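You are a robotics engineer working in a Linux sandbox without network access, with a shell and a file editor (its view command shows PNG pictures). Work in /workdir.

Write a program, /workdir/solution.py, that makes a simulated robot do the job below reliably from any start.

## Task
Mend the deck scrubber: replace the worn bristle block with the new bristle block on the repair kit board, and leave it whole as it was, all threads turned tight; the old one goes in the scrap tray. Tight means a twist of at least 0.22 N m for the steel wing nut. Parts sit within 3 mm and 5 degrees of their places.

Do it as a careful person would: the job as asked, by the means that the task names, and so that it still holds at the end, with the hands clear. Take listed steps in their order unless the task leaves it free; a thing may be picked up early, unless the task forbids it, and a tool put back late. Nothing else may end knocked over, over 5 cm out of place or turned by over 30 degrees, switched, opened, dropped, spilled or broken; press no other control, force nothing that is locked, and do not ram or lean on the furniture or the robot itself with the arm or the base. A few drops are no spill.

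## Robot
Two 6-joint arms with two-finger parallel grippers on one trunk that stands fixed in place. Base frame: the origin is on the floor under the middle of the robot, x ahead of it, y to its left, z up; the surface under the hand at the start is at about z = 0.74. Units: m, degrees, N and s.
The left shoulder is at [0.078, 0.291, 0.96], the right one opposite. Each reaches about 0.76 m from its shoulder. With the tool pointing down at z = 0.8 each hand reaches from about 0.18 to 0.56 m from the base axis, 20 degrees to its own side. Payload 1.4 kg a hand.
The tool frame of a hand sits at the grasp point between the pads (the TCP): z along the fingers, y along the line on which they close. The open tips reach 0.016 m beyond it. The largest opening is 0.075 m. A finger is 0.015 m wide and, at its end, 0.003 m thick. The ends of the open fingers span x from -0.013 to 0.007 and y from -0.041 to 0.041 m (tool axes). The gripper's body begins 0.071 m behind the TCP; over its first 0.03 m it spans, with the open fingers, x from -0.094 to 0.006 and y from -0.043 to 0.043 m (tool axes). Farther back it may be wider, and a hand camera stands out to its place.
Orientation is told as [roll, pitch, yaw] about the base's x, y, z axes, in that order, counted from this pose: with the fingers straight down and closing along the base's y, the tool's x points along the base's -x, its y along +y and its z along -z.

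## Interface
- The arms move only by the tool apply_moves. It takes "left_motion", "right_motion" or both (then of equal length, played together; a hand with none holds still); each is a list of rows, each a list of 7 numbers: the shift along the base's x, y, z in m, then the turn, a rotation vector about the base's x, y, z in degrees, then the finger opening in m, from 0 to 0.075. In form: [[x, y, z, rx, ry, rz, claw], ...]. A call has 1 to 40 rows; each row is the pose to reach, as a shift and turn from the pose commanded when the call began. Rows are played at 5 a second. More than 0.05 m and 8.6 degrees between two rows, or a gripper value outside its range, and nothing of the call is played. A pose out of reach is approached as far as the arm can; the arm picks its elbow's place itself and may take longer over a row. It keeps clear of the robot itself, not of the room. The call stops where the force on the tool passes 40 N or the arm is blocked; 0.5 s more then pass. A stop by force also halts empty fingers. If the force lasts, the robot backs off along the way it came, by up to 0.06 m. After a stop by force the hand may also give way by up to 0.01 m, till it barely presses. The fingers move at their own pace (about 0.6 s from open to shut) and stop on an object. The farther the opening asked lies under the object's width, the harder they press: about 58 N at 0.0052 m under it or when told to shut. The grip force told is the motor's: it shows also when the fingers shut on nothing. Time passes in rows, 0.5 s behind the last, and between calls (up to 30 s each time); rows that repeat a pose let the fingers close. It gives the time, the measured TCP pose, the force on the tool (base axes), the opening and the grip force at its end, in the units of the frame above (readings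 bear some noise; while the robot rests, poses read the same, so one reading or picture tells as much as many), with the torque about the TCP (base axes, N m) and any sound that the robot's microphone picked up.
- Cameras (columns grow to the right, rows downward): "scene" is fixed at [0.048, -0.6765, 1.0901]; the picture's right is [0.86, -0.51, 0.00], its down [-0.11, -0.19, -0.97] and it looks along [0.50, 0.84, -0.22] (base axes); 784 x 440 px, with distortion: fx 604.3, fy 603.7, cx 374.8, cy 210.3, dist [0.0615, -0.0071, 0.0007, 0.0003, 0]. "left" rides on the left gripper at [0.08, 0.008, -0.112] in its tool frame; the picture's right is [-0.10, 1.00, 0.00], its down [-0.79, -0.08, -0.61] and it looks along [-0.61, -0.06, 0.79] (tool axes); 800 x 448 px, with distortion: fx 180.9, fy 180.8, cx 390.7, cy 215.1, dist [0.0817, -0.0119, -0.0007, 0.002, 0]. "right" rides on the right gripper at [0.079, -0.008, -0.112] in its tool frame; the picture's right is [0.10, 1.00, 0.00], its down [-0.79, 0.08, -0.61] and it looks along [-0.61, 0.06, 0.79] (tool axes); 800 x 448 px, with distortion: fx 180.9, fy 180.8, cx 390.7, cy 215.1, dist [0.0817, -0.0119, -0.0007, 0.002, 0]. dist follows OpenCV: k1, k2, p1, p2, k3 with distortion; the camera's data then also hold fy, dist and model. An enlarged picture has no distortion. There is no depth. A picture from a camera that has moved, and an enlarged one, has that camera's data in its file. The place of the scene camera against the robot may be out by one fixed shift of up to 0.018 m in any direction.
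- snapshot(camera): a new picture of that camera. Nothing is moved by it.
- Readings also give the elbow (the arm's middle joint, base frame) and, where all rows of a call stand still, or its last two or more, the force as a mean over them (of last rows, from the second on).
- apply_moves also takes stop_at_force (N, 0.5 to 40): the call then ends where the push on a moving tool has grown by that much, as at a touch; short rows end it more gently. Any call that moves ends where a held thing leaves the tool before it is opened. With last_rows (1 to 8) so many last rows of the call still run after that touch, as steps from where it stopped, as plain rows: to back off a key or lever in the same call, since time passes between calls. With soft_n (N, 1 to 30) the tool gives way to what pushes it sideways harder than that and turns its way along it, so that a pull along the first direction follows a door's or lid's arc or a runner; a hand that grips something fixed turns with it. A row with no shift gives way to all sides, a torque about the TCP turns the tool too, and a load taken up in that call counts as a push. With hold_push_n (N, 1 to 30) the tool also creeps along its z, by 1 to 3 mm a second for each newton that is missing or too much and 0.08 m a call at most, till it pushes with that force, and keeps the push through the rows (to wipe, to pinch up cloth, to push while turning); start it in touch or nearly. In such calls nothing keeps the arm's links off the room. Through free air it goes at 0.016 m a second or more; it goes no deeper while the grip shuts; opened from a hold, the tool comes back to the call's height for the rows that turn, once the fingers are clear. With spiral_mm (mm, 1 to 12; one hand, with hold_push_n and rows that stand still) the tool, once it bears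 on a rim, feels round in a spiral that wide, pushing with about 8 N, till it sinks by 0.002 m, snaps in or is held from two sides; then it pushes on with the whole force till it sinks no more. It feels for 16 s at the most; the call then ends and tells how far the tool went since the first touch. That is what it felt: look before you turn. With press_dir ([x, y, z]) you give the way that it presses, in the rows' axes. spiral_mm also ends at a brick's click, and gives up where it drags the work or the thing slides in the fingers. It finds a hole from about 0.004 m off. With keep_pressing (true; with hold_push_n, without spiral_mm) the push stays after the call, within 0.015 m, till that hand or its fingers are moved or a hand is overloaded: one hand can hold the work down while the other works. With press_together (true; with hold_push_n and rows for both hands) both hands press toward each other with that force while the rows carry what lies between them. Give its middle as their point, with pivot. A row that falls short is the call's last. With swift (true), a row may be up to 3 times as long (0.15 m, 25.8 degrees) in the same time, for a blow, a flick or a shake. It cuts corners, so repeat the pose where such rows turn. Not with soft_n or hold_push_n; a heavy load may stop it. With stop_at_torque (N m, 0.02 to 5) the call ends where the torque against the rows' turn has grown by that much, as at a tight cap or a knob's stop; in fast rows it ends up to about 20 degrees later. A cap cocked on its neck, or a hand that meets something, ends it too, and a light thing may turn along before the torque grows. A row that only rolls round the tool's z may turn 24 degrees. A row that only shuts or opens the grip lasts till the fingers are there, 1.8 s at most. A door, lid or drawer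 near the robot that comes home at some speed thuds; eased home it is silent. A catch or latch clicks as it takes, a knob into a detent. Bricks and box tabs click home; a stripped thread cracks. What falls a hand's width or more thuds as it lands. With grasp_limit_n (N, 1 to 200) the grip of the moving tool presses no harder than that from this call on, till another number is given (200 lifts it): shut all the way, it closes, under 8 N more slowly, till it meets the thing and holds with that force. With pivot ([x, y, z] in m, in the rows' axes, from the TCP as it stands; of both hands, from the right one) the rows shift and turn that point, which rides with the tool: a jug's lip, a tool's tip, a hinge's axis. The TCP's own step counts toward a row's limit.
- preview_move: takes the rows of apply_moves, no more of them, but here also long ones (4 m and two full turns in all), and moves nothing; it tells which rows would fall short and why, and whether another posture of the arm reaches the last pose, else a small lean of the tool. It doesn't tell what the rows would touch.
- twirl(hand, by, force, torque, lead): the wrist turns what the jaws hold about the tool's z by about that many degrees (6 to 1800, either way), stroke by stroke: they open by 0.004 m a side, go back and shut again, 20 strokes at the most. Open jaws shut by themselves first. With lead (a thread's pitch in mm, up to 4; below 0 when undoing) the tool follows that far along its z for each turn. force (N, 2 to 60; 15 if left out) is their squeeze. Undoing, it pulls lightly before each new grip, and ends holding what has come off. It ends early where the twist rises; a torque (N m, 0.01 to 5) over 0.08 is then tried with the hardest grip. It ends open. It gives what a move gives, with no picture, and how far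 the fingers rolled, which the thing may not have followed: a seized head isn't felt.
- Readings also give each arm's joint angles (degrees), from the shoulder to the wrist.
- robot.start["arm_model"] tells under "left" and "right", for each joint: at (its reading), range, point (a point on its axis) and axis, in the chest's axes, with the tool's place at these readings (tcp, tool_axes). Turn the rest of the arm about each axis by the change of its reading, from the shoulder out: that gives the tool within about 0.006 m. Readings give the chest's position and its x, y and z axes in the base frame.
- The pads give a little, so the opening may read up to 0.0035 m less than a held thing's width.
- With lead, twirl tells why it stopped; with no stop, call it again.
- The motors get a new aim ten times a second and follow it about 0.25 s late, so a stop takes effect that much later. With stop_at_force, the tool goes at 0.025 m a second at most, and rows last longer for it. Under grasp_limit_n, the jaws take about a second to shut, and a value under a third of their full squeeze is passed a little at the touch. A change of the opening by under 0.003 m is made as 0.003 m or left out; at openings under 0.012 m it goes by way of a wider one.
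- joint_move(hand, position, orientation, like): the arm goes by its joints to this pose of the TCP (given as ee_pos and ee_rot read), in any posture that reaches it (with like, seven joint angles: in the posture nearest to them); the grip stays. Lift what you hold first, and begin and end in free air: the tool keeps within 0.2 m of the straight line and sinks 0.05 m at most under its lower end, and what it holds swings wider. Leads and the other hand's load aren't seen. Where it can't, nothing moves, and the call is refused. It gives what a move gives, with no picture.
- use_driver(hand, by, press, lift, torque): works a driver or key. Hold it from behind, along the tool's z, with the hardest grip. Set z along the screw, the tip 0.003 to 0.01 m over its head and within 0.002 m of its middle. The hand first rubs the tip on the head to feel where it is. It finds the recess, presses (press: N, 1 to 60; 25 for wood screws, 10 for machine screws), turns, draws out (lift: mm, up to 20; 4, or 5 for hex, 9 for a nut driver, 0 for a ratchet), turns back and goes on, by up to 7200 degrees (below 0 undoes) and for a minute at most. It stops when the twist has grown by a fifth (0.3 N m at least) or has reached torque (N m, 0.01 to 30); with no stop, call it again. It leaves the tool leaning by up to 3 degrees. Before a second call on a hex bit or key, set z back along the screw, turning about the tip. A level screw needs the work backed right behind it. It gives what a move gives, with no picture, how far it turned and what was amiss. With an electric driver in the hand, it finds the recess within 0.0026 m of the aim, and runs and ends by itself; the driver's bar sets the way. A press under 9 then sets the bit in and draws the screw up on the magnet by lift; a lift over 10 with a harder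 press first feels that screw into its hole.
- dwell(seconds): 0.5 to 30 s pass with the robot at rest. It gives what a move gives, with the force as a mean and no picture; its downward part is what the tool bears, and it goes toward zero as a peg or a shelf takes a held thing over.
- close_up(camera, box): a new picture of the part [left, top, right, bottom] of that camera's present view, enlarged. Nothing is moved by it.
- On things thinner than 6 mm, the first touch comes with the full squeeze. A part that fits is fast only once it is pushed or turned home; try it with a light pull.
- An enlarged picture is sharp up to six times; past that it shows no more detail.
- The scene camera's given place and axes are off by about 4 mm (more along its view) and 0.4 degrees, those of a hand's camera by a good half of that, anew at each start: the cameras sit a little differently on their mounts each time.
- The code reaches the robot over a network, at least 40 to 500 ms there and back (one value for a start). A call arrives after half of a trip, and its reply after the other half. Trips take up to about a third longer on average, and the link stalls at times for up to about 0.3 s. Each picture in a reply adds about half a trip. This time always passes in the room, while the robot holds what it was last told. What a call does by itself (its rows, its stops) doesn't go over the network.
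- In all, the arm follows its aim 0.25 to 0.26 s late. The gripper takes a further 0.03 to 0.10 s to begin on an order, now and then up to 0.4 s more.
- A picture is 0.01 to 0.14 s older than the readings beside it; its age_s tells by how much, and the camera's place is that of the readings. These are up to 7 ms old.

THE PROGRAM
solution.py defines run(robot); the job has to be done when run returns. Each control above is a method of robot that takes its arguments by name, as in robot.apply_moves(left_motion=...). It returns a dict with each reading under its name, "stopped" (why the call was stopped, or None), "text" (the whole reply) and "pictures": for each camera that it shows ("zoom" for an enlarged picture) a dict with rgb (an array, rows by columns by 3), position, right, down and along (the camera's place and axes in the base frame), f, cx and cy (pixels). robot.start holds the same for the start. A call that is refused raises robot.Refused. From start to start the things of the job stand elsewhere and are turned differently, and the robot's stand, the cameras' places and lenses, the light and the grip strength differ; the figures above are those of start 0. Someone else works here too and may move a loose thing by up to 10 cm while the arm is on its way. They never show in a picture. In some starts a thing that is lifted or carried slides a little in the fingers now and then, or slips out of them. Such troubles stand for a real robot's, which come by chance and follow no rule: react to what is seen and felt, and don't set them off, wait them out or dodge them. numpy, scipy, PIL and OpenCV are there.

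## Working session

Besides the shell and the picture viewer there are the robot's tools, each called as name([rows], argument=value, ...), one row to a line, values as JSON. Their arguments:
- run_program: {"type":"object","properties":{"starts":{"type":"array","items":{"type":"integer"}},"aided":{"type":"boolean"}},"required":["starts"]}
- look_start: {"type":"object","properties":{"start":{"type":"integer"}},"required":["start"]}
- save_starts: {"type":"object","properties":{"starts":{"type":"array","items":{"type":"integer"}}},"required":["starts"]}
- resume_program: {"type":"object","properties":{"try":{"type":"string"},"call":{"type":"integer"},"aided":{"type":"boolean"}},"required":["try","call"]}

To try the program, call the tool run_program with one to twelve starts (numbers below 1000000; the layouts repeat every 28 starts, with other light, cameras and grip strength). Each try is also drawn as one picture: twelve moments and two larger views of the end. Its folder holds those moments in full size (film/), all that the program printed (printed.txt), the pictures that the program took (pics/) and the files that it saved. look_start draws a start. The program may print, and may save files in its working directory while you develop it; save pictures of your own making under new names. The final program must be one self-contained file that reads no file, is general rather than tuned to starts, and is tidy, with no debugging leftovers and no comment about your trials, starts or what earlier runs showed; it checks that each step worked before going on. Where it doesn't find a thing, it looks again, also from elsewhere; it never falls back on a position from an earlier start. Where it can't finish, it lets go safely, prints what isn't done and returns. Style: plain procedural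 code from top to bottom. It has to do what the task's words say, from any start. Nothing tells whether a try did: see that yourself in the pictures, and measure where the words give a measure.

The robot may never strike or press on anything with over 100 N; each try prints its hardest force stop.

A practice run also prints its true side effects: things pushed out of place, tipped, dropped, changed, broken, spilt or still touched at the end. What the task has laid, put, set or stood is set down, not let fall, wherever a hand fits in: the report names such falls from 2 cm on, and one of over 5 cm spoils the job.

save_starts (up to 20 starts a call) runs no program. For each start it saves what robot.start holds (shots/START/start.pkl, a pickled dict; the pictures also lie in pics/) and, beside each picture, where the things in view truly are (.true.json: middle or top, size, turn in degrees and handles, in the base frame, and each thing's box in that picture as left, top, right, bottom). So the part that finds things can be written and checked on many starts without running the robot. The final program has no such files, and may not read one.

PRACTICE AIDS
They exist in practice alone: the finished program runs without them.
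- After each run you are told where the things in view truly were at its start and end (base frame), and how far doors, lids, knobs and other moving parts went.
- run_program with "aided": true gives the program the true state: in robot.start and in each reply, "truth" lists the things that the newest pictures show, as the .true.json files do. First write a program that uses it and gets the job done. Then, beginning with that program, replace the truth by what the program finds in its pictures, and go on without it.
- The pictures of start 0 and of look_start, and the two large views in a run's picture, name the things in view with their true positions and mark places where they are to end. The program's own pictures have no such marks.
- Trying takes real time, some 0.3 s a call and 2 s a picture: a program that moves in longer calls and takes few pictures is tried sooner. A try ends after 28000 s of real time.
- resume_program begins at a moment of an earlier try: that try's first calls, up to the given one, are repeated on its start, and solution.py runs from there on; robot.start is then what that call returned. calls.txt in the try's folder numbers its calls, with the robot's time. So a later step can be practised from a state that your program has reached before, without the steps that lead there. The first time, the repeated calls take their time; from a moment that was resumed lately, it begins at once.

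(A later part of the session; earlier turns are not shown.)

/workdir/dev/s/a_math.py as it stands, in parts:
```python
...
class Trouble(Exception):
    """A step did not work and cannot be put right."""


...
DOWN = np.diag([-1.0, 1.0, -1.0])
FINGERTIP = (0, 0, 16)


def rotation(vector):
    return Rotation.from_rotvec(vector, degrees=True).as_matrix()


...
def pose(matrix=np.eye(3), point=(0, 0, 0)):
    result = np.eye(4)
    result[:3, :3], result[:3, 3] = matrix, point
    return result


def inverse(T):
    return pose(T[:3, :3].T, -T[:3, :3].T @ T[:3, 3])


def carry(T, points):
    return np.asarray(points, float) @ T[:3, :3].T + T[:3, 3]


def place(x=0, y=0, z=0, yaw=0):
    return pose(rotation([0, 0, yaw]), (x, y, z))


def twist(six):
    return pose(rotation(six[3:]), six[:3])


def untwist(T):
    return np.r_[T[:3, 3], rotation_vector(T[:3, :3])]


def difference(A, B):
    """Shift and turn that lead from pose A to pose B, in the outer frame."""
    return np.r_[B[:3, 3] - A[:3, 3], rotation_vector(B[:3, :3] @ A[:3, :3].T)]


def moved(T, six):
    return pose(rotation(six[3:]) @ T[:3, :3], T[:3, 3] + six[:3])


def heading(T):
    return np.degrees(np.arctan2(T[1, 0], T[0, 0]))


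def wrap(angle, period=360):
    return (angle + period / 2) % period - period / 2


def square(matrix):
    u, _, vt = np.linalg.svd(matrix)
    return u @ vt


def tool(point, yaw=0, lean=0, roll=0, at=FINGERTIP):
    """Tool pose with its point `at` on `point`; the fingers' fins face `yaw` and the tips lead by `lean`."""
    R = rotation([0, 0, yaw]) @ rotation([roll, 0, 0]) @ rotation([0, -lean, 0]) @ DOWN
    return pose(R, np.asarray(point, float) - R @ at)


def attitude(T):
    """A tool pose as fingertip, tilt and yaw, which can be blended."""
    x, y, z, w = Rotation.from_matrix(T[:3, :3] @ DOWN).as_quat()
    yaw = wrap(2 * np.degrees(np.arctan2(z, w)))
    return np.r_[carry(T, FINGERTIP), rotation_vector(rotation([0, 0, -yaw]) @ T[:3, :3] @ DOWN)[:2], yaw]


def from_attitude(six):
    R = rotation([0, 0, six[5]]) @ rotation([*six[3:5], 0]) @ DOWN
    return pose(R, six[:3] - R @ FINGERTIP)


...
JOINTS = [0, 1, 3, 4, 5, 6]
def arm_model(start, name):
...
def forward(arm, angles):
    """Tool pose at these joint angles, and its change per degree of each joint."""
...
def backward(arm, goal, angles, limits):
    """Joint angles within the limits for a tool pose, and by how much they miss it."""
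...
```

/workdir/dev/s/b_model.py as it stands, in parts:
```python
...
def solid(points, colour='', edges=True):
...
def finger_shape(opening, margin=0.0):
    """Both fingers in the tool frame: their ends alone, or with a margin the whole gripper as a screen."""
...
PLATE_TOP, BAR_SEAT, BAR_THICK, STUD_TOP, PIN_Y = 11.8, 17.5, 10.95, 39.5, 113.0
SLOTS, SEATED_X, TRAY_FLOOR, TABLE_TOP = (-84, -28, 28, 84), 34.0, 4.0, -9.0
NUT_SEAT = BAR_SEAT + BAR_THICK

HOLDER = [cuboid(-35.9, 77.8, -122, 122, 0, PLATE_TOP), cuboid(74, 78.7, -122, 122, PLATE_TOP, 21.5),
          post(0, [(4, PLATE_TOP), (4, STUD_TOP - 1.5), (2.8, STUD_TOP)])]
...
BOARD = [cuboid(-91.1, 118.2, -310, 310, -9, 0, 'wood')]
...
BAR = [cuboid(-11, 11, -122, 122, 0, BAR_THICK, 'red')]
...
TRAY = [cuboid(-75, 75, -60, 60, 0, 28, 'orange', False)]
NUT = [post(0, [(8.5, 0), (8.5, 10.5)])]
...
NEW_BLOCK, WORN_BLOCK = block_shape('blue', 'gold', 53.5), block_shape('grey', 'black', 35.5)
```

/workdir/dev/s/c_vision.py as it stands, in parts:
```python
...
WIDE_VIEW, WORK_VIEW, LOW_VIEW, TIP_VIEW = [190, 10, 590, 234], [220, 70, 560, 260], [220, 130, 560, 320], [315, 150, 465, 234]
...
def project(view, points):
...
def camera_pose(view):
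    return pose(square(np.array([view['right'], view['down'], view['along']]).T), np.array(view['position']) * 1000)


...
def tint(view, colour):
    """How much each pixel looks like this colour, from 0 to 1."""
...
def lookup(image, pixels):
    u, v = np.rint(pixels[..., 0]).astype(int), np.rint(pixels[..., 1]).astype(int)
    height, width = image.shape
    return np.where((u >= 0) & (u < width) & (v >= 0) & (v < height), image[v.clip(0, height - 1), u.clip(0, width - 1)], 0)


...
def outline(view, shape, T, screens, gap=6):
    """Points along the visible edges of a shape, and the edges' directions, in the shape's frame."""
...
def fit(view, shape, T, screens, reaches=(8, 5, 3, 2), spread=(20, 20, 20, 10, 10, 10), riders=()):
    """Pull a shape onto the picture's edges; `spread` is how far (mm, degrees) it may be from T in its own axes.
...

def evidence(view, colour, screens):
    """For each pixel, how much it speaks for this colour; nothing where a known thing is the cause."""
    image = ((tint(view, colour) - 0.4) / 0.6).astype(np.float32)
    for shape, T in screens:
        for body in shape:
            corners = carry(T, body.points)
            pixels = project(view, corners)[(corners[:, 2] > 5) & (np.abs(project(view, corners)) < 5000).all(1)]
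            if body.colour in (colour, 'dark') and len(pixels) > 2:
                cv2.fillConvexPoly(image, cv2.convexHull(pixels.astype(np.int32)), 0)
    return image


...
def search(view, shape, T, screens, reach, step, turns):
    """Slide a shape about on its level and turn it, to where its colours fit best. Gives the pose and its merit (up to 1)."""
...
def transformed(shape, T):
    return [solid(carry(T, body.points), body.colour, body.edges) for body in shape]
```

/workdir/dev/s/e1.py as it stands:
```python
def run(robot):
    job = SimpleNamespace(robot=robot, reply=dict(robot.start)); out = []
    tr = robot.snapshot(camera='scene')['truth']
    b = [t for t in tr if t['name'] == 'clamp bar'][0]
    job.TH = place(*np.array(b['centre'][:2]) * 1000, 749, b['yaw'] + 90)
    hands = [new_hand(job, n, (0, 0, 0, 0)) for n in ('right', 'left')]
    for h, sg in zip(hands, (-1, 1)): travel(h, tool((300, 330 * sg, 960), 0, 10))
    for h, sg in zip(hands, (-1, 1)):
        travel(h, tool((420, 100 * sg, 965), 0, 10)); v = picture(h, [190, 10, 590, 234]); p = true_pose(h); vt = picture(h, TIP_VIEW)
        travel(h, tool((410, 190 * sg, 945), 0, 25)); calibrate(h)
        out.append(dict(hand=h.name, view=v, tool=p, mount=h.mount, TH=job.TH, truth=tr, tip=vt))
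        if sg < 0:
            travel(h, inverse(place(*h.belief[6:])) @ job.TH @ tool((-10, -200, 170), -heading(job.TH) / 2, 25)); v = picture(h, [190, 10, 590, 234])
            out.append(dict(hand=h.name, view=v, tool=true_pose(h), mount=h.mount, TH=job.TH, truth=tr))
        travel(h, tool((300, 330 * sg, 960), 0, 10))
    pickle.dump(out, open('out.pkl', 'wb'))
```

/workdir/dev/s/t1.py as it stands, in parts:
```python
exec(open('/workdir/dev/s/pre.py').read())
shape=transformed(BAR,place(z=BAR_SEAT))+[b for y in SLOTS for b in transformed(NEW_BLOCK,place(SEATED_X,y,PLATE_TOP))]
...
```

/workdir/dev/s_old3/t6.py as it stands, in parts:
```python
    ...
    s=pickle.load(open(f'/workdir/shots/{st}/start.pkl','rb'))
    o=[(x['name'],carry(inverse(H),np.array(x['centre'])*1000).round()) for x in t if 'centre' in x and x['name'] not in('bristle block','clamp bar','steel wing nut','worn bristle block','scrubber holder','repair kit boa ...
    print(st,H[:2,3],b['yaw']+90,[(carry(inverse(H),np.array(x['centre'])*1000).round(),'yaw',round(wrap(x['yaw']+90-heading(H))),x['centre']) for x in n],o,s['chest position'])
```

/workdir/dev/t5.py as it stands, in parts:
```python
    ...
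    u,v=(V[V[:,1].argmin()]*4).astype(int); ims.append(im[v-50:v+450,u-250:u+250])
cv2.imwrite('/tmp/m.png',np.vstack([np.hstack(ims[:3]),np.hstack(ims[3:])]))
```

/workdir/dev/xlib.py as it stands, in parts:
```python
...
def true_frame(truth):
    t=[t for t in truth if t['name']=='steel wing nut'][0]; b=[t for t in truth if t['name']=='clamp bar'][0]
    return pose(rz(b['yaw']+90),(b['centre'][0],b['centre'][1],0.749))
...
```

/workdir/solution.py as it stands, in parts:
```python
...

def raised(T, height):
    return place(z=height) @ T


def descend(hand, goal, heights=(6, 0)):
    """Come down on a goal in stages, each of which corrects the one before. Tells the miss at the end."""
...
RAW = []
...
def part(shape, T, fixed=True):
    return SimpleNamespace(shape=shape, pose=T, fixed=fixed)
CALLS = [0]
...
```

```bash
cd /workdir/dev/s; mv e1.py old/e1b.py; python3 - <<'EOF'
a=open('a_math.py').read()
a=a.replace('''    """A step did not work and cannot be put right."""
''','''    """A step did not work."""
''').replace("FINGERTIP = (0, 0, 16)\n","FINGERTIP, TIP_CORNER = (0, 0, 16), (6.3, 0, 16)\n")
a=a.replace('''def twist(six):''','''def raised(T, height):
    return place(z=height) @ T


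def twist(six):''')
open('a_math.py','w').write(a)
c=open('c_vision.py').read()
c=c.replace('''def evidence(view''','''def best_fit(view, shape, guesses, screens, reaches, spread):
    """The best of the fits from several guesses, and its score."""
    fits = [fit(view, shape, guess, screens, reaches, spread) for guess in guesses]
    return max(fits, key=lambda found: found[1] * found[2] ** 0.5)[:2]


def around(T, distance):
    return [T @ place(x * distance, y * distance) for x, y in ((0, 0), (1, 0), (-1, 0), (0, 1), (0, -1))]


def evidence(view''')
open('c_vision.py','w').write(c)
EOF
cat > d_arm.py <<'EOF'
# ---------------------------------------------------------------- the hands: where they truly are, and moving them
# All goals are true tool poses in the holder's frame. Each hand learns from its own camera by how much its joints
# read wrong and where the holder stands (its `belief`: six joint offsets, then the holder's x, y, z and yaw).

def read_pose(hand):
    reply = hand.job.reply
    R = Rotation.from_euler('xyz', reply[hand.name + '_ee_rot'], degrees=True).as_matrix() @ DOWN
    return pose(R, np.array(reply[hand.name + '_ee_pos']) * 1000)


def new_hand(job, name, side):
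    hand = SimpleNamespace(name=name, side=side, job=job, arm=arm_model(job.reply, name), belief=np.zeros(10), trim=np.zeros(6),
                           doubt=np.diag(np.square([1.5] * 3 + [3.0] * 3 + [0] * 4)), mount=None, load=None, claw=75.0)
    hand.command = hand.aim = hand.goal = read_pose(hand)
    hand.last_seen = angles(hand)
    return hand


def angles(hand):
    return np.array(hand.job.reply[hand.name + '_joint angles'])[JOINTS]


def opening(hand):
    return hand.job.reply[hand.name + '_gripper_width'] * 1000


def holder_frame(hand):
    return place(*hand.belief[6:])


def true_pose(hand, belief=None):
    belief = hand.belief if belief is None else belief
    error = inverse(forward(hand.arm, angles(hand))[0]) @ forward(hand.arm, angles(hand) + belief[:6])[0]
    return inverse(place(*belief[6:])) @ read_pose(hand) @ error


def learn(hand, seen):
    """One step of a Kalman filter, from a tool pose that was seen."""
    hand.doubt += np.diag(np.r_[0.15 + 0.01 * np.abs(angles(hand) - hand.last_seen), np.zeros(4)] ** 2)
    hand.last_seen, before = angles(hand), hand.belief
    for _ in range(3):
        now = true_pose(hand)
        J = np.array([difference(now, true_pose(hand, hand.belief + step)) for step in np.eye(10) * 0.01]).T / 0.01
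        gain = hand.doubt @ J.T @ np.linalg.inv(J @ hand.doubt @ J.T + np.diag([0.1 ** 2] * 6))
        hand.belief = before + gain @ (difference(now, seen) + J @ (hand.belief - before))
    hand.doubt = hand.doubt - gain @ J @ hand.doubt


def reachable(hand, *goals):
    """Whether the arm gets to all these goals with its elbow bent and its joints clear of their stops."""
    limits = hand.arm.limits + hand.belief[:6, None] + np.outer([2, 2, 24, 2, 2, 1.5], [1, -1])
    wanted = [holder_frame(hand) @ goal for goal in goals]
    return all(backward(hand.arm, T, np.r_[hand.arm.rest[:5], np.clip(attitude(T)[5], -100, 100)], limits)[1] < 0.5 for T in wanted)


def play(hand, poses, **options):
    """Play a list of commanded poses. Tells why the robot stopped early, if it did."""
    job = hand.job
    for first in range(0, len(poses), 40):
        options[hand.name + '_motion'] = [[*map(float, difference(hand.command, T) / (1000, 1000, 1000, 1, 1, 1)), hand.claw / 1000]
                                          for T in poses[first:first + 40]]
        job.reply = job.robot.apply_moves(**options)
        hand.command = poses[first:first + 40][-1]
        raw(hand)  # DBG
        if job.reply['stopped']:
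            hand.command = hand.aim = read_pose(hand)
            hand.goal, hand.trim = true_pose(hand), np.zeros(6)
        if hand.load:
            hand.load.pose = true_pose(hand) @ hand.held
            if opening(hand) < hand.width - 2:
                lost, hand.load = hand.load, None
                raise Trouble('the %s slipped out of the fingers' % lost.name)
        if job.reply['stopped']:
            return job.reply['stopped']
    return None


def move(hand, *goals, step=10, turn=6, **options):
    """Go through the goals in rows of at most `step` mm and `turn` degrees."""
    joints, last, poses = angles(hand) + hand.belief[:6], hand.command, []
    for hand.goal in goals:
        wanted = holder_frame(hand) @ hand.goal
        joints = backward(hand.arm, wanted, joints, hand.arm.limits + [-10, 10])[0]
        hand.aim = wanted @ inverse(forward(hand.arm, joints)[0]) @ forward(hand.arm, joints - hand.belief[:6])[0]
        leg = difference(last, moved(hand.aim, hand.trim))
        count = int(max(1, np.ceil(np.linalg.norm(leg[:3]) / step - 0.05), np.ceil(np.linalg.norm(leg[3:]) / turn - 0.05)))
        poses += [moved(last, leg * (k + 1) / count) for k in range(count)]
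        last = poses[-1]
    return play(hand, poses, **options)


def way_to(hand, goals):
    """Poses that take the fingertips straight through the goals; the fins never swing past the robot's side."""
    frame = holder_frame(hand)
    marks = [attitude(frame @ T) for T in [true_pose(hand), *goals]]
    return [inverse(frame) @ from_attitude(a + share * (b - a)) for a, b in zip(marks, marks[1:])
            for share in np.linspace(0, 1, int(np.linalg.norm((b - a)[3:]) // 7.5) + 2)[1:]]


def travel(hand, *goals, step=35):
    """Go through free air."""
    for _ in range(2):
        hand.trim = np.zeros(6)
        stopped = move(hand, *way_to(hand, goals), step=step, turn=8)
        lag = difference(read_pose(hand), hand.command)
        if not stopped and np.linalg.norm(lag[:3]) < 15 and np.linalg.norm(lag[3:]) < 6:
            return
        note('RESYNC', lag, stopped, hand.job.reply['text'][:200].replace('\n', ' '))  # DBG
        hand.command, goals = read_pose(hand), goals[-1:]
    raise Trouble('the %s hand does not get where it has to go' % hand.name)


def lifted(T, height):
    """The tool pose T, raised as far as is needed to have the fingertips at this height."""
    return raised(T, max(0, height - carry(T, FINGERTIP)[2]))


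def fly(hand, goal):
    """Go to a goal by a way that leads over everything on the board."""
    if np.linalg.norm(difference(true_pose(hand), goal) / (20, 20, np.inf, 15, 15, 15)) > 1:
        travel(hand, lifted(true_pose(hand), 90), lifted(goal, 90), goal)
    else:
        travel(hand, goal)


def park(hand):
    """Take a hand up and back to its own side."""
    goal = inverse(holder_frame(hand)) @ tool((300, 330 * hand.side, 960), 0, 10)
    if np.linalg.norm(difference(true_pose(hand), goal)) > 30:
        travel(hand, lifted(true_pose(hand), 110), goal)


def jaws(hand, claw, **options):
    hand.claw = claw
    play(hand, [hand.command] * 3, **options)
    return opening(hand)


def shortfall(hand):
    """By how much the soft joints miss their aim, along the holder's axes."""
    return difference(read_pose(hand), hand.aim)[:3] @ holder_frame(hand)[:3, :3]


def correct(hand, gain):
    """Make up for the shortfall in later moves."""
    hand.trim += gain * np.clip(difference(read_pose(hand), hand.aim), -5, 5)


def settle(hand, goal, within=0.6):
    """Creep up on a goal in free air."""
    for _ in range(6):
        move(hand, goal)
        if np.linalg.norm(shortfall(hand) * (1, 1, 0.4)) < within:
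            return
        correct(hand, 0.4)


def descend(hand, goal, heights=(11, 0)):
    """Come down on a goal in stages, each of which corrects the one before. Tells how far above it the hand has stopped."""
    for height in heights:
        correct(hand, 0.8)
        move(hand, raised(goal, height), step=5)
    note('   descend', difference(true_pose(hand), goal)[:3])  # DBG
    return true_pose(hand)[2, 3] - goal[2, 3]


def grasp(hand, goal, width, **options):
    """Come down around a thing and shut the fingers. If they don't meet its width, open them and go back up."""
    claw, hover = hand.claw, hand.goal
    if descend(hand, goal) < 3.5 and abs(jaws(hand, 0, **options) - width) < 1.8:
        return True
    show(hand, 'MISSED')  # DBG
    jaws(hand, claw)
    move(hand, hover)
    return False


def release(hand, claw, rise):
    hand.load = None
    jaws(hand, claw)
    move(hand, raised(hand.goal, rise))


EOF
cat > e_find.py <<'EOF'
# ---------------------------------------------------------------- looking

def new_part(job, name, shape, T, fixed=False):
    """A thing on the board with its pose in the holder's frame; a fixed one sits in the holder and helps to find it."""
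    job.parts[name] = SimpleNamespace(name=name, shape=shape, pose=T, fixed=fixed)
    return job.parts[name]


def picture(hand, box):
    view = dict(hand.job.robot.close_up(camera=hand.name, box=box)['pictures']['zoom'])
    view['frame'] = (inverse(camera_pose(view)) @ read_pose(hand) if hand.mount is None else hand.mount) @ inverse(true_pose(hand))
    return view


def calibrate(hand):
    """Find the open fingertips against the bare table, which tells how the camera sits on its mount."""
    for y in (190, 100, 280):
        travel(hand, tool((410, y * hand.side, 945), 0, 25))
        view = picture(hand, TIP_VIEW)
        mount, score = best_fit(view, finger_shape(opening(hand)), around(view['frame'] @ true_pose(hand), 3), [],
                                (14, 8, 5, 3, 2), (4, 4, 4, 0.1, 0.1, 0.1))
        note('mount', hand.name, untwist(inverse(view['frame'] @ true_pose(hand)) @ mount), score)  # DBG
        if score > 0.22:
            hand.mount = mount
            return
    raise Trouble('the %s camera does not show its fingers' % hand.name)


def hand_screens(hand, without=None):
    """What rides with the hand and hides the view."""
    load = [(hand.load.shape, hand.mount @ hand.held)] if hand.load and hand.load is not without else []
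    return [(finger_shape(opening(hand), 1.5), hand.mount)] + load


def screens(hand, view, without):
    """Everything known that may hide a part from this hand's camera."""
    parts = [part for part in hand.job.parts.values() if part is not without and part is not hand.load]
    return [(part.shape, view['frame'] @ part.pose) for part in parts] + hand_screens(hand, without)


def assembly(job):
    return [body for part in job.parts.values() if part.fixed for body in transformed(part.shape, part.pose)]


def register(hand, view, frame, far):
    """Fit the holder and all that sits in it; from far off first along with the board, which it stands a little loose on."""
    fixed, fingers = assembly(hand.job), hand_screens(hand)
    loose = [(part.shape, part.pose) for part in hand.job.parts.values() if not part.fixed and part is not hand.load]
    if far:
        frame = fit(view, fixed + BOARD, frame, fingers, (20, 12, 7), riders=loose)[0]
    return fit(view, fixed, frame, fingers, (5, 3, 2, 2) if far else (7, 5, 3, 2, 2), riders=loose + [(BOARD, np.eye(4))])


def align(hand, view):
    """Bring the view and the hand's belief into line with how the holder shows in the view. Tells whether it does show."""
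    fits = [register(hand, view, view['frame'], False)]
    for guess in around(view['frame'], 5) + around(view['frame'], 11)[1:]:
        fits.append(register(hand, view, guess, True))
        frame, score, count = max(fits, key=lambda found: found[1])
        if len(fits) >= 3 and score > 0.52:
            break
    note('look', hand.name, difference(true_pose(hand), inverse(frame) @ hand.mount), np.array([f[1] for f in fits]), count)  # DBG
    view['score'] = score  # DBG
    if score > 0.45 and count > 100:
        view['frame'] = frame
        learn(hand, inverse(frame) @ hand.mount)
    record(hand, view)  # DBG
    return view['frame'] is frame


def look(hand, box=WORK_VIEW):
    """A picture of the holder from where the hand is."""
    view = picture(hand, box)
    if not align(hand, view):
        hand.lost = True
        raise Trouble('the %s hand has lost sight of the holder' % hand.name)
    return view


def find_holder(hand):
    """Look for the holder from high up, by its colours and then by its edges."""
    job = hand.job
    for x, y in ((430, 100), (370, 20), (440, 200), (330, 160)):
        travel(hand, inverse(holder_frame(hand)) @ tool((x, y * hand.side, 965), 0, 10))
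        view, fingers = picture(hand, WIDE_VIEW), hand_screens(hand)
        T = inverse(holder_frame(hand)) @ place(x + 30, 0, BOARD_LEVEL)
        for reach, step, turns in ((200, 10, range(-90, 91, 6)), (15, 3, range(-8, 9, 2))):
            T, merit = search(view, assembly(job), T, fingers, reach, step, turns)
        T = holder_frame(hand) @ T
        note('holder', hand.name, T[:3, 3], heading(T), merit)  # DBG
        hand.belief[6:] = *T[:3, 3], heading(T)
        hand.doubt[6:, 6:] += np.diag(np.square([20, 20, 5, 4]))
        view['frame'] = hand.mount @ inverse(true_pose(hand))
        if merit > 0.1 and align(hand, view):
            hand.lost = False
            return view
    raise Trouble('the scrubber is nowhere to be seen')


def brass(view, slot):
    """How much of a slot shows bright new bristles."""
    points = [(x, slot + y, 52) for x in range(25, 66, 10) for y in (-8, 0, 8)]
    return lookup(tint(view, 'gold'), project(view, carry(view['frame'], points))).mean()


def see(hand, view, part, guesses, spread, reaches=(10, 6, 3, 2)):
    """Fit a part to a view. Gives its pose and the score of the fit."""
    T, score = best_fit(view, part.shape, [view['frame'] @ guess for guess in guesses], screens(hand, view, part), reaches, spread)
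    T = inverse(view['frame']) @ T
    note('see', part.name, untwist(T), score)  # DBG
    record(hand, view, part.name, {part.name: T}, score)  # DBG
    return T, score


def take(hand, part, guess, spread, box):
    """Measure how a part sits in the fingers."""
    view = picture(hand, box)
    T, score = see(hand, view, part, around(true_pose(hand) @ guess, 2), spread)
    if score < 0.35:
        raise Trouble('the %s does not show in the fingers' % part.name)
    note('   held', part.name, untwist(inverse(true_pose(hand) @ guess) @ T))  # DBG
    if hand.load is not part:
        hand.load, hand.width = part, opening(hand)
    hand.held, part.pose, part.fixed = inverse(true_pose(hand)) @ T, T, False


def holding(hand, T):
    """The tool pose that has the held part at T."""
    return T @ inverse(hand.held)


EOF
cat > f1_nut.py <<'EOF'
# ---------------------------------------------------------------- the wing nut
# Its angle is that of the wing which points to the blocks, and grows as it is undone.

PITCH, NUT_FREE, WING, HUB = 1.25, 35.5, 2.8, 15.4
TIGHT = 0.45


def wing_grip(job, angle):
    """The near wing between the fingertips; the hand can go right round the stud like this."""
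    return place(z=job.nut_level, yaw=angle) @ tool((-14, 0, 12), 0, job.nut_lean)


def hub_grip(job, angle):
    """The hub between the fingertips, so that they drive the wings like a fork."""
    return place(z=job.nut_level, yaw=angle) @ tool((-2, 0, 2), 0, 40, at=TIP_CORNER)


def choose_nut_hand(job):
    for job.nut_lean in (7, 10, 13, 16):
        for hand in job.hands:
            if reachable(hand, *[raised(wing_grip(job, angle), 12) for angle in (-98, -45, 0, 45, 78)]):
                return hand
    raise Trouble('the wing nut is out of reach')


def wind_to(job, angle):
    """Note that the nut has turned to this angle."""
    job.turned += angle - job.nut_angle
    job.nut_level = np.clip(job.nut_level + (angle - job.nut_angle) * PITCH / 360, NUT_SEAT, NUT_FREE)
    job.nut_angle = angle
    job.parts['wing nut'].pose = place(z=job.nut_level, yaw=angle + 90)


def see_wings(job, hand):
    """Look at the nut on the stud. Tells by how much its angle differs from what was thought."""
    nut = job.parts['wing nut']
    guesses = [nut.pose @ place(yaw=turn) for turn in range(0, 180, 12)]
    T, score = see(hand, look(hand), nut, guesses, (0.3, 0.3, 2, 0.1, 0.1, 10), (6, 4, 3, 2))
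    if score < 0.3:
        raise Trouble('the wing nut does not show on the stud')
    change = wrap(heading(T) - heading(nut.pose), 180)
    job.nut_level += 0.25 * (T[2, 3] - job.nut_level)
    wind_to(job, job.nut_angle + change)
    return change


def torque(hand):
    return abs(hand.job.reply[hand.name + '_moment'][2])


def grip_nut(job, sense, caught):
    """Grip the nut for a stroke; gives the grip and the angle at which the stroke ends.

    Near its seat the wing that comes in to the blocks rubs past a corner, which takes the stronger grip on the hub."""
    hand = job.nut_hand

    def plan():
        job.nut_angle = wrap(job.nut_angle + 8 + 10 * sense, 180) - 8 - 10 * sense
        low, ahead = caught or job.nut_level < NUT_SEAT + 2.8, sense * job.nut_angle
        if low and -63 < ahead < -31:
            return hub_grip, 28 if sense > 0 else 0
        return wing_grip, -57 * sense if low and ahead < -31 else 90 * sense - 8

    for _ in range(6):
        grip = plan()[0]
        hand.claw = 22 if grip is hub_grip else 13
        travel(hand, raised(grip(job, min(job.nut_angle, 83)), 24))
        change = see_wings(job, hand)
        if abs(change) < 10 and plan()[0] is grip and grasp(hand, grip(job, min(job.nut_angle, 83)), HUB if grip is hub_grip else WING):
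            return plan()
    raise Trouble('the fingers do not get hold of the wing nut')


def stroke(job, sense, caught):
    """Grip the nut, turn it on and let go. Gives the torque that stopped it, or 0."""
    hand = job.nut_hand
    grip, end = grip_nut(job, sense, caught)
    angle, pinch, stall = min(job.nut_angle, 83), opening(hand), 0
    trail = []  # DBG
    while sense * (end - angle) > 1 and not stall:
        if grip is wing_grip and torque(hand) < 0.2:
            stopped = move(hand, *[grip(job, a) for a in np.linspace(angle, end, int(abs(end - angle) / 6) + 2)[1:]], stop_at_torque=0.25)
            angle = wrap(heading(true_pose(hand)) + 180) if stopped else end
        else:
            angle += np.clip(end - angle, -3, 3)
            move(hand, grip(job, angle))
        reached = wrap(heading(true_pose(hand)) + 180)
        trail.append('%d:%.0f/%.2f/%.1f%s' % (angle, reached, job.reply[hand.name + '_moment'][2], opening(hand), job.reply.get('sound') or ''))  # DBG
        if grip is hub_grip:
            stall = torque(hand) * (torque(hand) > (1.8 if sense > 0 else 1.1))
        elif opening(hand) > pinch + 1.5 or sense < 0 and torque(hand) > TIGHT and not 28 < -reached < 55:
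            stall = torque(hand)
    note('stroke', grip.__name__, 'from', job.nut_angle, 'turned', job.turned, 'level', job.nut_level, 't', job.reply['time'], ' '.join(trail))  # DBG
    reached = wrap(heading(true_pose(hand)) + 180)
    wind_to(job, reached if grip is wing_grip else reached - sense * min(15, abs(reached - job.nut_angle)))
    hand.goal = grip(job, reached)
    release(hand, 22 if grip is hub_grip else 13, 24)
    return stall


def unscrew(job):
    """Turn the nut until its thread has run out and its wings stand along the bar."""
    hand, stall = job.nut_hand, 0
    fly(hand, raised(wing_grip(job, -90), 50))
    see_wings(job, hand)
    for _ in range(45):
        if job.turned > (NUT_FREE - NUT_SEAT) / PITCH * 360 + 220 and abs(wrap(job.nut_angle - 85, 180)) < 12:
            return
        stall = stroke(job, 1, stall > 0)
    raise Trouble('the wing nut does not come loose')


def tighten(job):
    hand, stall = job.nut_hand, 0
    fly(hand, raised(wing_grip(job, 80), 50))
    see_wings(job, hand)
    for _ in range(45):
        stall = stroke(job, -1, stall > 0)
        if stall and job.nut_level < NUT_SEAT + 1.5 and not 31 < wrap(job.nut_angle, 180) < 55:
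            note('TIGHT', stall, 'angle', job.nut_angle, 'turned', job.turned)  # DBG
            return
    raise Trouble('the wing nut does not get tight')


def pick_nut(job):
    """Take the nut by its far wing, which leaves it in the camera's sight."""
    hand, nut = job.nut_hand, job.parts['wing nut']
    grip = tool((0, -14, 12), -90, 10)
    hand.claw = 13
    for height in (50, 24, 24, 24):
        nut.pose = place(*nut.pose[:3, 3], wrap(heading(nut.pose), 180))
        fly(hand, raised(nut.pose @ grip, height))
        guesses = [guess @ place(yaw=turn) for guess in around(nut.pose, 3) for turn in (-12, 0, 12)]
        T, score = see(hand, look(hand), nut, guesses, (4, 4, 0.3, 0.1, 0.1, 10))
        if score < 0.4:
            raise Trouble('the wing nut is not where it was')
        nut.pose = place(*T[:3, 3], heading(T))
        if height < 50 and grasp(hand, nut.pose @ grip, WING):
            return take(hand, nut, inverse(grip), (3, 3, 3, 3, 3, 3), TIP_VIEW)
    raise Trouble('the fingers do not get hold of the wing nut')


def lay_nut_aside(job):
    hand, nut = job.nut_hand, job.parts['wing nut']
    spot = place(-25, 60, PLATE_TOP) if job.slot < 0 else place(-68, 170, 0)
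    pick_nut(job)
    move(hand, raised(hand.goal, STUD_TOP + 6 - nut.pose[2, 3]), step=3)
    look(hand)
    take(hand, nut, hand.held, (3, 3, 3, 3, 3, 3), TIP_VIEW)
    if nut.pose[2, 3] < STUD_TOP:
        raise Trouble('the wing nut does not come off')
    travel(hand, holding(hand, place(-27, 0, STUD_TOP + 6)), holding(hand, lifted(spot, 50)), holding(hand, raised(spot, 20)), step=15)
    descend(hand, holding(hand, raised(spot, -1)))
    nut.pose = place(*nut.pose[:2, 3], spot[2, 3], heading(nut.pose))
    release(hand, 13, 40)


def put_nut_on(job):
    hand, nut = job.nut_hand, job.parts['wing nut']
    over = place(z=STUD_TOP + 4)
    pick_nut(job)
    travel(hand, raised(hand.goal, STUD_TOP + 6 - nut.pose[2, 3]), holding(hand, raised(over, 2)), step=15)
    for _ in range(4):
        take(hand, nut, hand.held, (3, 3, 3, 3, 3, 3), TIP_VIEW)
        for _ in range(3):
            settle(hand, holding(hand, over), 0.4)
            look(hand)
            if np.linalg.norm((true_pose(hand) @ hand.held)[:2, 3]) < 0.6:
                break
        move(hand, holding(hand, place(z=NUT_FREE - 2)), step=1.5)
        look(hand)
        take(hand, nut, hand.held, (3, 3, 3, 3, 3, 3), TIP_VIEW)
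        if nut.pose[2, 3] < NUT_FREE + 1.8 and np.linalg.norm(nut.pose[:2, 3]) < 2.5:
            job.nut_level, job.nut_angle, job.turned = NUT_FREE, heading(nut.pose) + 90, 0
            wind_to(job, job.nut_angle)
            return release(hand, 13, 24)
        move(hand, holding(hand, over), step=3)
    raise Trouble('the wing nut does not go onto the stud')


EOF
cat > f2_bar.py <<'EOF'
# ---------------------------------------------------------------- the clamp bar
# In its place the blocks leave room for the fingers only at its ends, and it is too heavy to be carried by one end.
# So its left end is raised over the stud and swung out about the right pin; there it can be taken by its middle.

BAR_END, BAR_MIDDLE, BAR_WIDTH = tool((0, 121, 2), -90, 38, at=TIP_CORNER), tool((0, 0, 3.5), -90, 15), 21.5
SWING, OVER_STUD, RESTING = 24, 13, -4.3
BAR_SPREAD = (5, 5, 5, 4, 8, 4)


def swung(yaw, pitch):
    return place(0, -PIN_Y, BAR_SEAT, yaw) @ pose(rotation([pitch, 0, 0])) @ place(0, PIN_Y)


def unrolled(T):
    along = T[:3, 1]
    return place(*T[:3, 3], np.degrees(np.arctan2(-along[0], along[1]))) @ pose(rotation([np.degrees(np.arcsin(along[2])), 0, 0]))


def on_pin(bar):
    x, y, z = carry(bar.pose, (0, -PIN_Y, 0))
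    return np.hypot(x, y + PIN_Y) < 5 and z < 28


def in_place(bar):
    return np.abs(carry(bar.pose, [(0, -PIN_Y, 0), (0, PIN_Y, 0)]) - [(0, -PIN_Y, BAR_SEAT), (0, PIN_Y, BAR_SEAT)]).max() < 3.5


def see_bar(job, height=70):
    hand, bar = job.left, job.parts['clamp bar']
    bar.fixed = False
    fly(hand, raised(unrolled(bar.pose) @ BAR_MIDDLE, height))
    T, score = see(hand, look(hand), bar, around(bar.pose, 5), BAR_SPREAD, (14, 8, 5, 3, 2))
    if score < 0.55:
        raise Trouble('the clamp bar is not where it was')
    bar.pose = T


def take_bar_end(job):
    hand, bar = job.left, job.parts['clamp bar']
    goal = (swung(0, 0) if bar.fixed else unrolled(bar.pose)) @ BAR_END
    hand.claw = 33
    for height in (60, 24, 24, 24):
        fly(hand, raised(goal, height))
        look(hand)
        if height < 60 and grasp(hand, goal, BAR_WIDTH):
            hand.load, hand.width, hand.held, bar.fixed = bar, opening(hand), inverse(BAR_END), False
            return
    raise Trouble('the fingers do not get hold of the clamp bar')


def take_bar_middle(job):
    hand, bar = job.left, job.parts['clamp bar']
    hand.claw = 35
    for _ in range(3):
        see_bar(job, 24)
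        goal = unrolled(bar.pose) @ raised(BAR_MIDDLE, 0)
        if grasp(hand, goal, BAR_WIDTH):
            return take(hand, bar, inverse(BAR_MIDDLE), BAR_SPREAD, LOW_VIEW)
    raise Trouble('the fingers do not get hold of the clamp bar')


def swing_bar_out(job):
    hand, bar = job.left, job.parts['clamp bar']
    take_bar_end(job)
    move(hand, *[swung(0, pitch) @ BAR_END for pitch in np.linspace(0, OVER_STUD, 5)[1:]], step=4)
    correct(hand, 0.8)
    move(hand, *[swung(yaw, OVER_STUD) @ BAR_END for yaw in np.linspace(0, SWING, 5)], step=6)
    move(hand, *[swung(SWING, pitch) @ BAR_END for pitch in np.linspace(OVER_STUD, RESTING, 5)[1:]], step=5)
    release(hand, 35, 30)
    bar.pose = swung(SWING, RESTING) @ pose(rotation([0, -9, 0]))


def swing_bar_in(job):
    hand, bar = job.left, job.parts['clamp bar']
    take_bar_end(job)
    swing = heading(unrolled(bar.pose))
    move(hand, *[swung(swing, pitch) @ BAR_END for pitch in np.linspace(RESTING, OVER_STUD, 5)[1:]], step=5)
    correct(hand, 0.8)
    move(hand, *[swung(yaw, OVER_STUD) @ BAR_END for yaw in np.linspace(swing, 0, 5)], step=6)
    for _ in range(3):
        for pitch in (OVER_STUD, 6):
            move(hand, swung(0, pitch) @ BAR_END, step=3)
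            look(hand)
            settle(hand, swung(0, pitch) @ BAR_END, 0.8)
        move(hand, swung(0, -0.5) @ BAR_END, step=3)
        show(hand, 'bar down')  # DBG
        if bar.pose[2, 3] < BAR_SEAT + 6:
            bar.pose = swung(0, 0)
            return release(hand, 33, 50)
    raise Trouble('the clamp bar does not go down over the stud')


def lay_bar_aside(job):
    hand, bar, spot = job.left, job.parts['clamp bar'], place(-75, 0, 0)
    take_bar_middle(job)
    move(hand, raised(hand.goal, 40 - carry(bar.pose, (0, -PIN_Y, 0))[2]), step=4)
    take(hand, bar, hand.held, BAR_SPREAD, LOW_VIEW)
    travel(hand, holding(hand, raised(spot, 32)), step=15)
    descend(hand, holding(hand, raised(spot, -1)))
    bar.pose = place(*bar.pose[:2, 3], 0, heading(bar.pose))
    release(hand, 35, 50)


def hang_bar_on_pin(job):
    hand, bar = job.left, job.parts['clamp bar']
    over = raised(swung(SWING, 0), 20)
    take_bar_middle(job)
    travel(hand, raised(hand.goal, 36), holding(hand, raised(over, 2)), step=15)
    for _ in range(4):
        for _ in range(4):
            look(hand)
            take(hand, bar, hand.held, BAR_SPREAD, LOW_VIEW)
            miss = carry(bar.pose, (0, -PIN_Y, 0)) - carry(over, (0, -PIN_Y, 0))
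            note('   hole', miss)  # DBG
            if np.linalg.norm(miss * (1, 1, 0.3)) < 1:
                break
            settle(hand, holding(hand, over))
        move(hand, holding(hand, raised(swung(SWING, 0), 6)), step=2)
        look(hand)
        take(hand, bar, hand.held, BAR_SPREAD, LOW_VIEW)
        if on_pin(bar):
            move(hand, holding(hand, swung(SWING, RESTING)), step=3)
            release(hand, 35, 40)
            bar.pose = swung(SWING, RESTING) @ pose(rotation([0, -9, 0]))
            return
        move(hand, holding(hand, raised(over, 4)), step=3)
    raise Trouble('the clamp bar does not go onto its pin')


def take_bar_off(job):
    swing_bar_out(job)
    see_bar(job)
    lay_bar_aside(job)


def put_bar_back(job):
    bar = job.parts['clamp bar']
    see_bar(job)
    hang_bar_on_pin(job)
    see_bar(job)
    swing_bar_in(job)
    see_bar(job)
    if not in_place(bar):
        raise Trouble('the clamp bar is not in its place')
    bar.pose, bar.fixed = swung(0, 0), True


EOF
cat > f3_blocks.py <<'EOF'
# ---------------------------------------------------------------- the bristle blocks

LEANS = (20, 25, 30, 35, 40, 45)
BLOCK_SPREAD, HELD_SPREAD = (5, 5, 6, 1, 1, 8), (4, 3, 4, 3, 5, 3)
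MOUTH_X, CLEAR_X = -31, -54


def block_grip(yaw, lean):
    return tool((9, 0, 15.5), yaw, lean)


def in_slot(job, x, z=0):
    return place(x, job.slot, PLATE_TOP + z)


def slot_lean(job, hand):
    return next((lean for lean in LEANS if reachable(hand, *[in_slot(job, x, z) @ block_grip(0, lean)
                                                             for x in (SEATED_X, CLEAR_X) for z in (0, 55)])), None)


def locate_tray(job):
    hand, tray = job.left, job.parts['scrap tray']
    for x, y in ((20, 200), (-60, 160), (20, 300)):
        travel(hand, lifted(true_pose(hand), 90), tool((x, y, 170), -heading(holder_frame(hand)), 15))
        view = picture(hand, WIDE_VIEW)
        T = tray.pose
        for reach, step, turns in ((150, 10, range(-90, 90, 15)), (12, 2, range(-12, 13, 3))):
            T, merit = search(view, TRAY, T, screens(hand, view, tray), reach, step, turns)
        note('tray', untwist(T), merit)  # DBG
        record(hand, view, 'tray', {tray.name: T}, merit)  # DBG
        if merit > 0.4:
            tray.pose = place(*T[:3, 3], wrap(heading(T), 180))
            return
    raise Trouble('the scrap tray is nowhere to be seen')


def scrap_worn_block(job):
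    hand, worn, tray = job.left, job.parts['worn block'], job.parts['scrap tray']
    locate_tray(job)
    grip = block_grip(0, slot_lean(job, hand))
    hand.claw = 41
    for height in (60, 24, 24, 24):
        fly(hand, raised(worn.pose @ grip, height))
        look(hand)
        if height < 60 and grasp(hand, worn.pose @ grip, 32.2, grasp_limit_n=20):
            break
    else:
        raise Trouble('the fingers do not get hold of the worn block')
    show(hand, 'worn')  # DBG
    hand.load, hand.width, hand.held, worn.fixed = worn, opening(hand), inverse(true_pose(hand)) @ worn.pose, False
    for x in (14, -6, MOUTH_X):
        move(hand, holding(hand, in_slot(job, x, 0.3)), step=4)
        show(hand, 'pull')  # DBG
    jaws(hand, 0, grasp_limit_n=200)
    look(hand)
    take(hand, worn, hand.held, HELD_SPREAD, WORK_VIEW)
    if worn.pose[0, 3] > -22:
        raise Trouble('the worn block does not slide out')
    spot = raised(tray.pose, TRAY_FLOOR)
    travel(hand, *[holding(hand, T) for T in (in_slot(job, CLEAR_X, 12), in_slot(job, CLEAR_X, 30), place(CLEAR_X, 165, 42), raised(spot, 38))], step=20)
    descend(hand, holding(hand, raised(spot, -1)))
    show(hand, 'tray')  # DBG
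    worn.pose = spot
    release(hand, 48, 70)


def see_block(hand, view, block, reach):
    """Find the new block within `reach` of where it was, by its colours and then by its edges."""
    hiding, T = screens(hand, view, block), block.pose
    if reach > 30:
        T = search(view, block.shape, T, hiding, reach, 8, range(0, 360, 20))[0]
    T, merit = max((search(view, block.shape, T @ place(yaw=flip), hiding, 22, 2, range(-24, 25, 6)) for flip in (0, 180)), key=lambda found: found[1])
    T, score = see(hand, view, block, around(T, 2.5), BLOCK_SPREAD, (8, 5, 3, 2))
    note('   merit', merit)  # DBG
    if merit > 0.25 and score > 0.35:
        block.pose = T
    return block.pose is T


def find_new_block(job):
    hand = job.right
    block = job.parts.get('new block') or new_part(job, 'new block', NEW_BLOCK, place(20, -220))
    for x, y in ((10, -200), (-60, -200), (10, -300), (70, -150)):
        travel(hand, lifted(true_pose(hand), 90), tool((x, y, 175), -heading(holder_frame(hand)) / 2, 25))
        view = picture(hand, WIDE_VIEW)
        align(hand, view)
        block.pose = place(x, y)
        if see_block(hand, view, block, 160):
            return
    raise Trouble('the new block is nowhere to be seen')


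def has_room(job, goal, claw, part):
    """Whether the open hand and its camera keep off the table and all other parts."""
    fingers = np.vstack([body.points for body in finger_shape(claw)])
    body = [(x, y, z) for x in (-94, -40, 6) for y in (-43, 0, 43) for z in (-71, -100)]
    camera = [(x, y, z) for x in (40, 70, 98) for y in (-28, 0, 28) for z in (-95, -130)]
    points = carry(goal, np.vstack([fingers, body, camera]))
    solids = [body for other in job.parts.values() if other is not part for body in transformed(other.shape, other.pose)]
    return points[:, 2].min() > part.pose[2, 3] + 4 and all(
        (points @ body.planes[:, :3].T + body.planes[:, 3]).max(1).min() > 4 for body in solids)


def plan_block_grip(job):
    """A grip on the new block, and where to take it: to the slot if that grip serves, else to be set down better turned."""
    hand, block = job.right, job.parts['new block']
    grips = [(yaw, lean) for lean in LEANS for yaw in (0, 180, 90, -90)
             if reachable(hand, *[raised(block.pose @ block_grip(yaw, lean), z) for z in (0, 55)])
             and has_room(job, block.pose @ block_grip(yaw, lean), 72 if yaw % 180 else 48, block)]
    for yaw, lean in grips:
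        if yaw == 0 and reachable(hand, *[in_slot(job, x, 5) @ block_grip(0, lean) for x in (SEATED_X, CLEAR_X)]):
            return yaw, lean, None
    for turn in sorted(range(-150, 151, 15), key=abs):
        spot = place(-38, -205, 0, turn)
        for yaw, lean in grips:
            if reachable(hand, spot @ block_grip(yaw, lean), raised(spot, 55) @ block_grip(yaw, lean)) and has_room(
                    job, spot @ block_grip(yaw, lean), 72 if yaw % 180 else 48, SimpleNamespace(pose=spot) if False else block):
                return yaw, lean, spot
    raise Trouble('the new block is out of reach')


def pick_new_block(job):
    hand, block = job.right, job.parts['new block']
    for _ in range(3):
        yaw, lean, spot = plan_block_grip(job)
        note('plan', yaw, lean, None if spot is None else heading(spot))  # DBG
        grip, hand.claw = block_grip(yaw, lean), 72 if yaw % 180 else 48
        for height in (90, 52):
            before = block.pose
            fly(hand, raised(block.pose @ grip, height))
            if not see_block(hand, picture(hand, WORK_VIEW), block, 0):
                find_new_block(job)
            if np.linalg.norm(difference(before, block.pose)) > 20:
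                break
        else:
            correct(hand, 0.8)
            move(hand, raised(block.pose @ grip, 28), step=8)
            if grasp(hand, block.pose @ grip, 58.4 if yaw % 180 else 32.2):
                show(hand, 'new')  # DBG
                take(hand, block, inverse(grip), HELD_SPREAD, WORK_VIEW)
                return spot
    raise Trouble('the fingers do not get hold of the new block')


def slide_block_in(job):
    hand, block = job.right, job.parts['new block']
    travel(hand, holding(hand, in_slot(job, CLEAR_X, 12)), step=20)
    for x, z in ((CLEAR_X + 10, 8), (MOUTH_X, 5)):
        look(hand)
        take(hand, block, hand.held, HELD_SPREAD, WORK_VIEW)
        settle(hand, holding(hand, in_slot(job, x, z)), 0.8)
    look(hand)
    move(hand, holding(hand, in_slot(job, MOUTH_X, -1)), step=2)
    jaws(hand, 0, grasp_limit_n=15)
    for x in (-20, -10, 0, 15, SEATED_X + 4):
        move(hand, holding(hand, in_slot(job, x, -1)), step=3)
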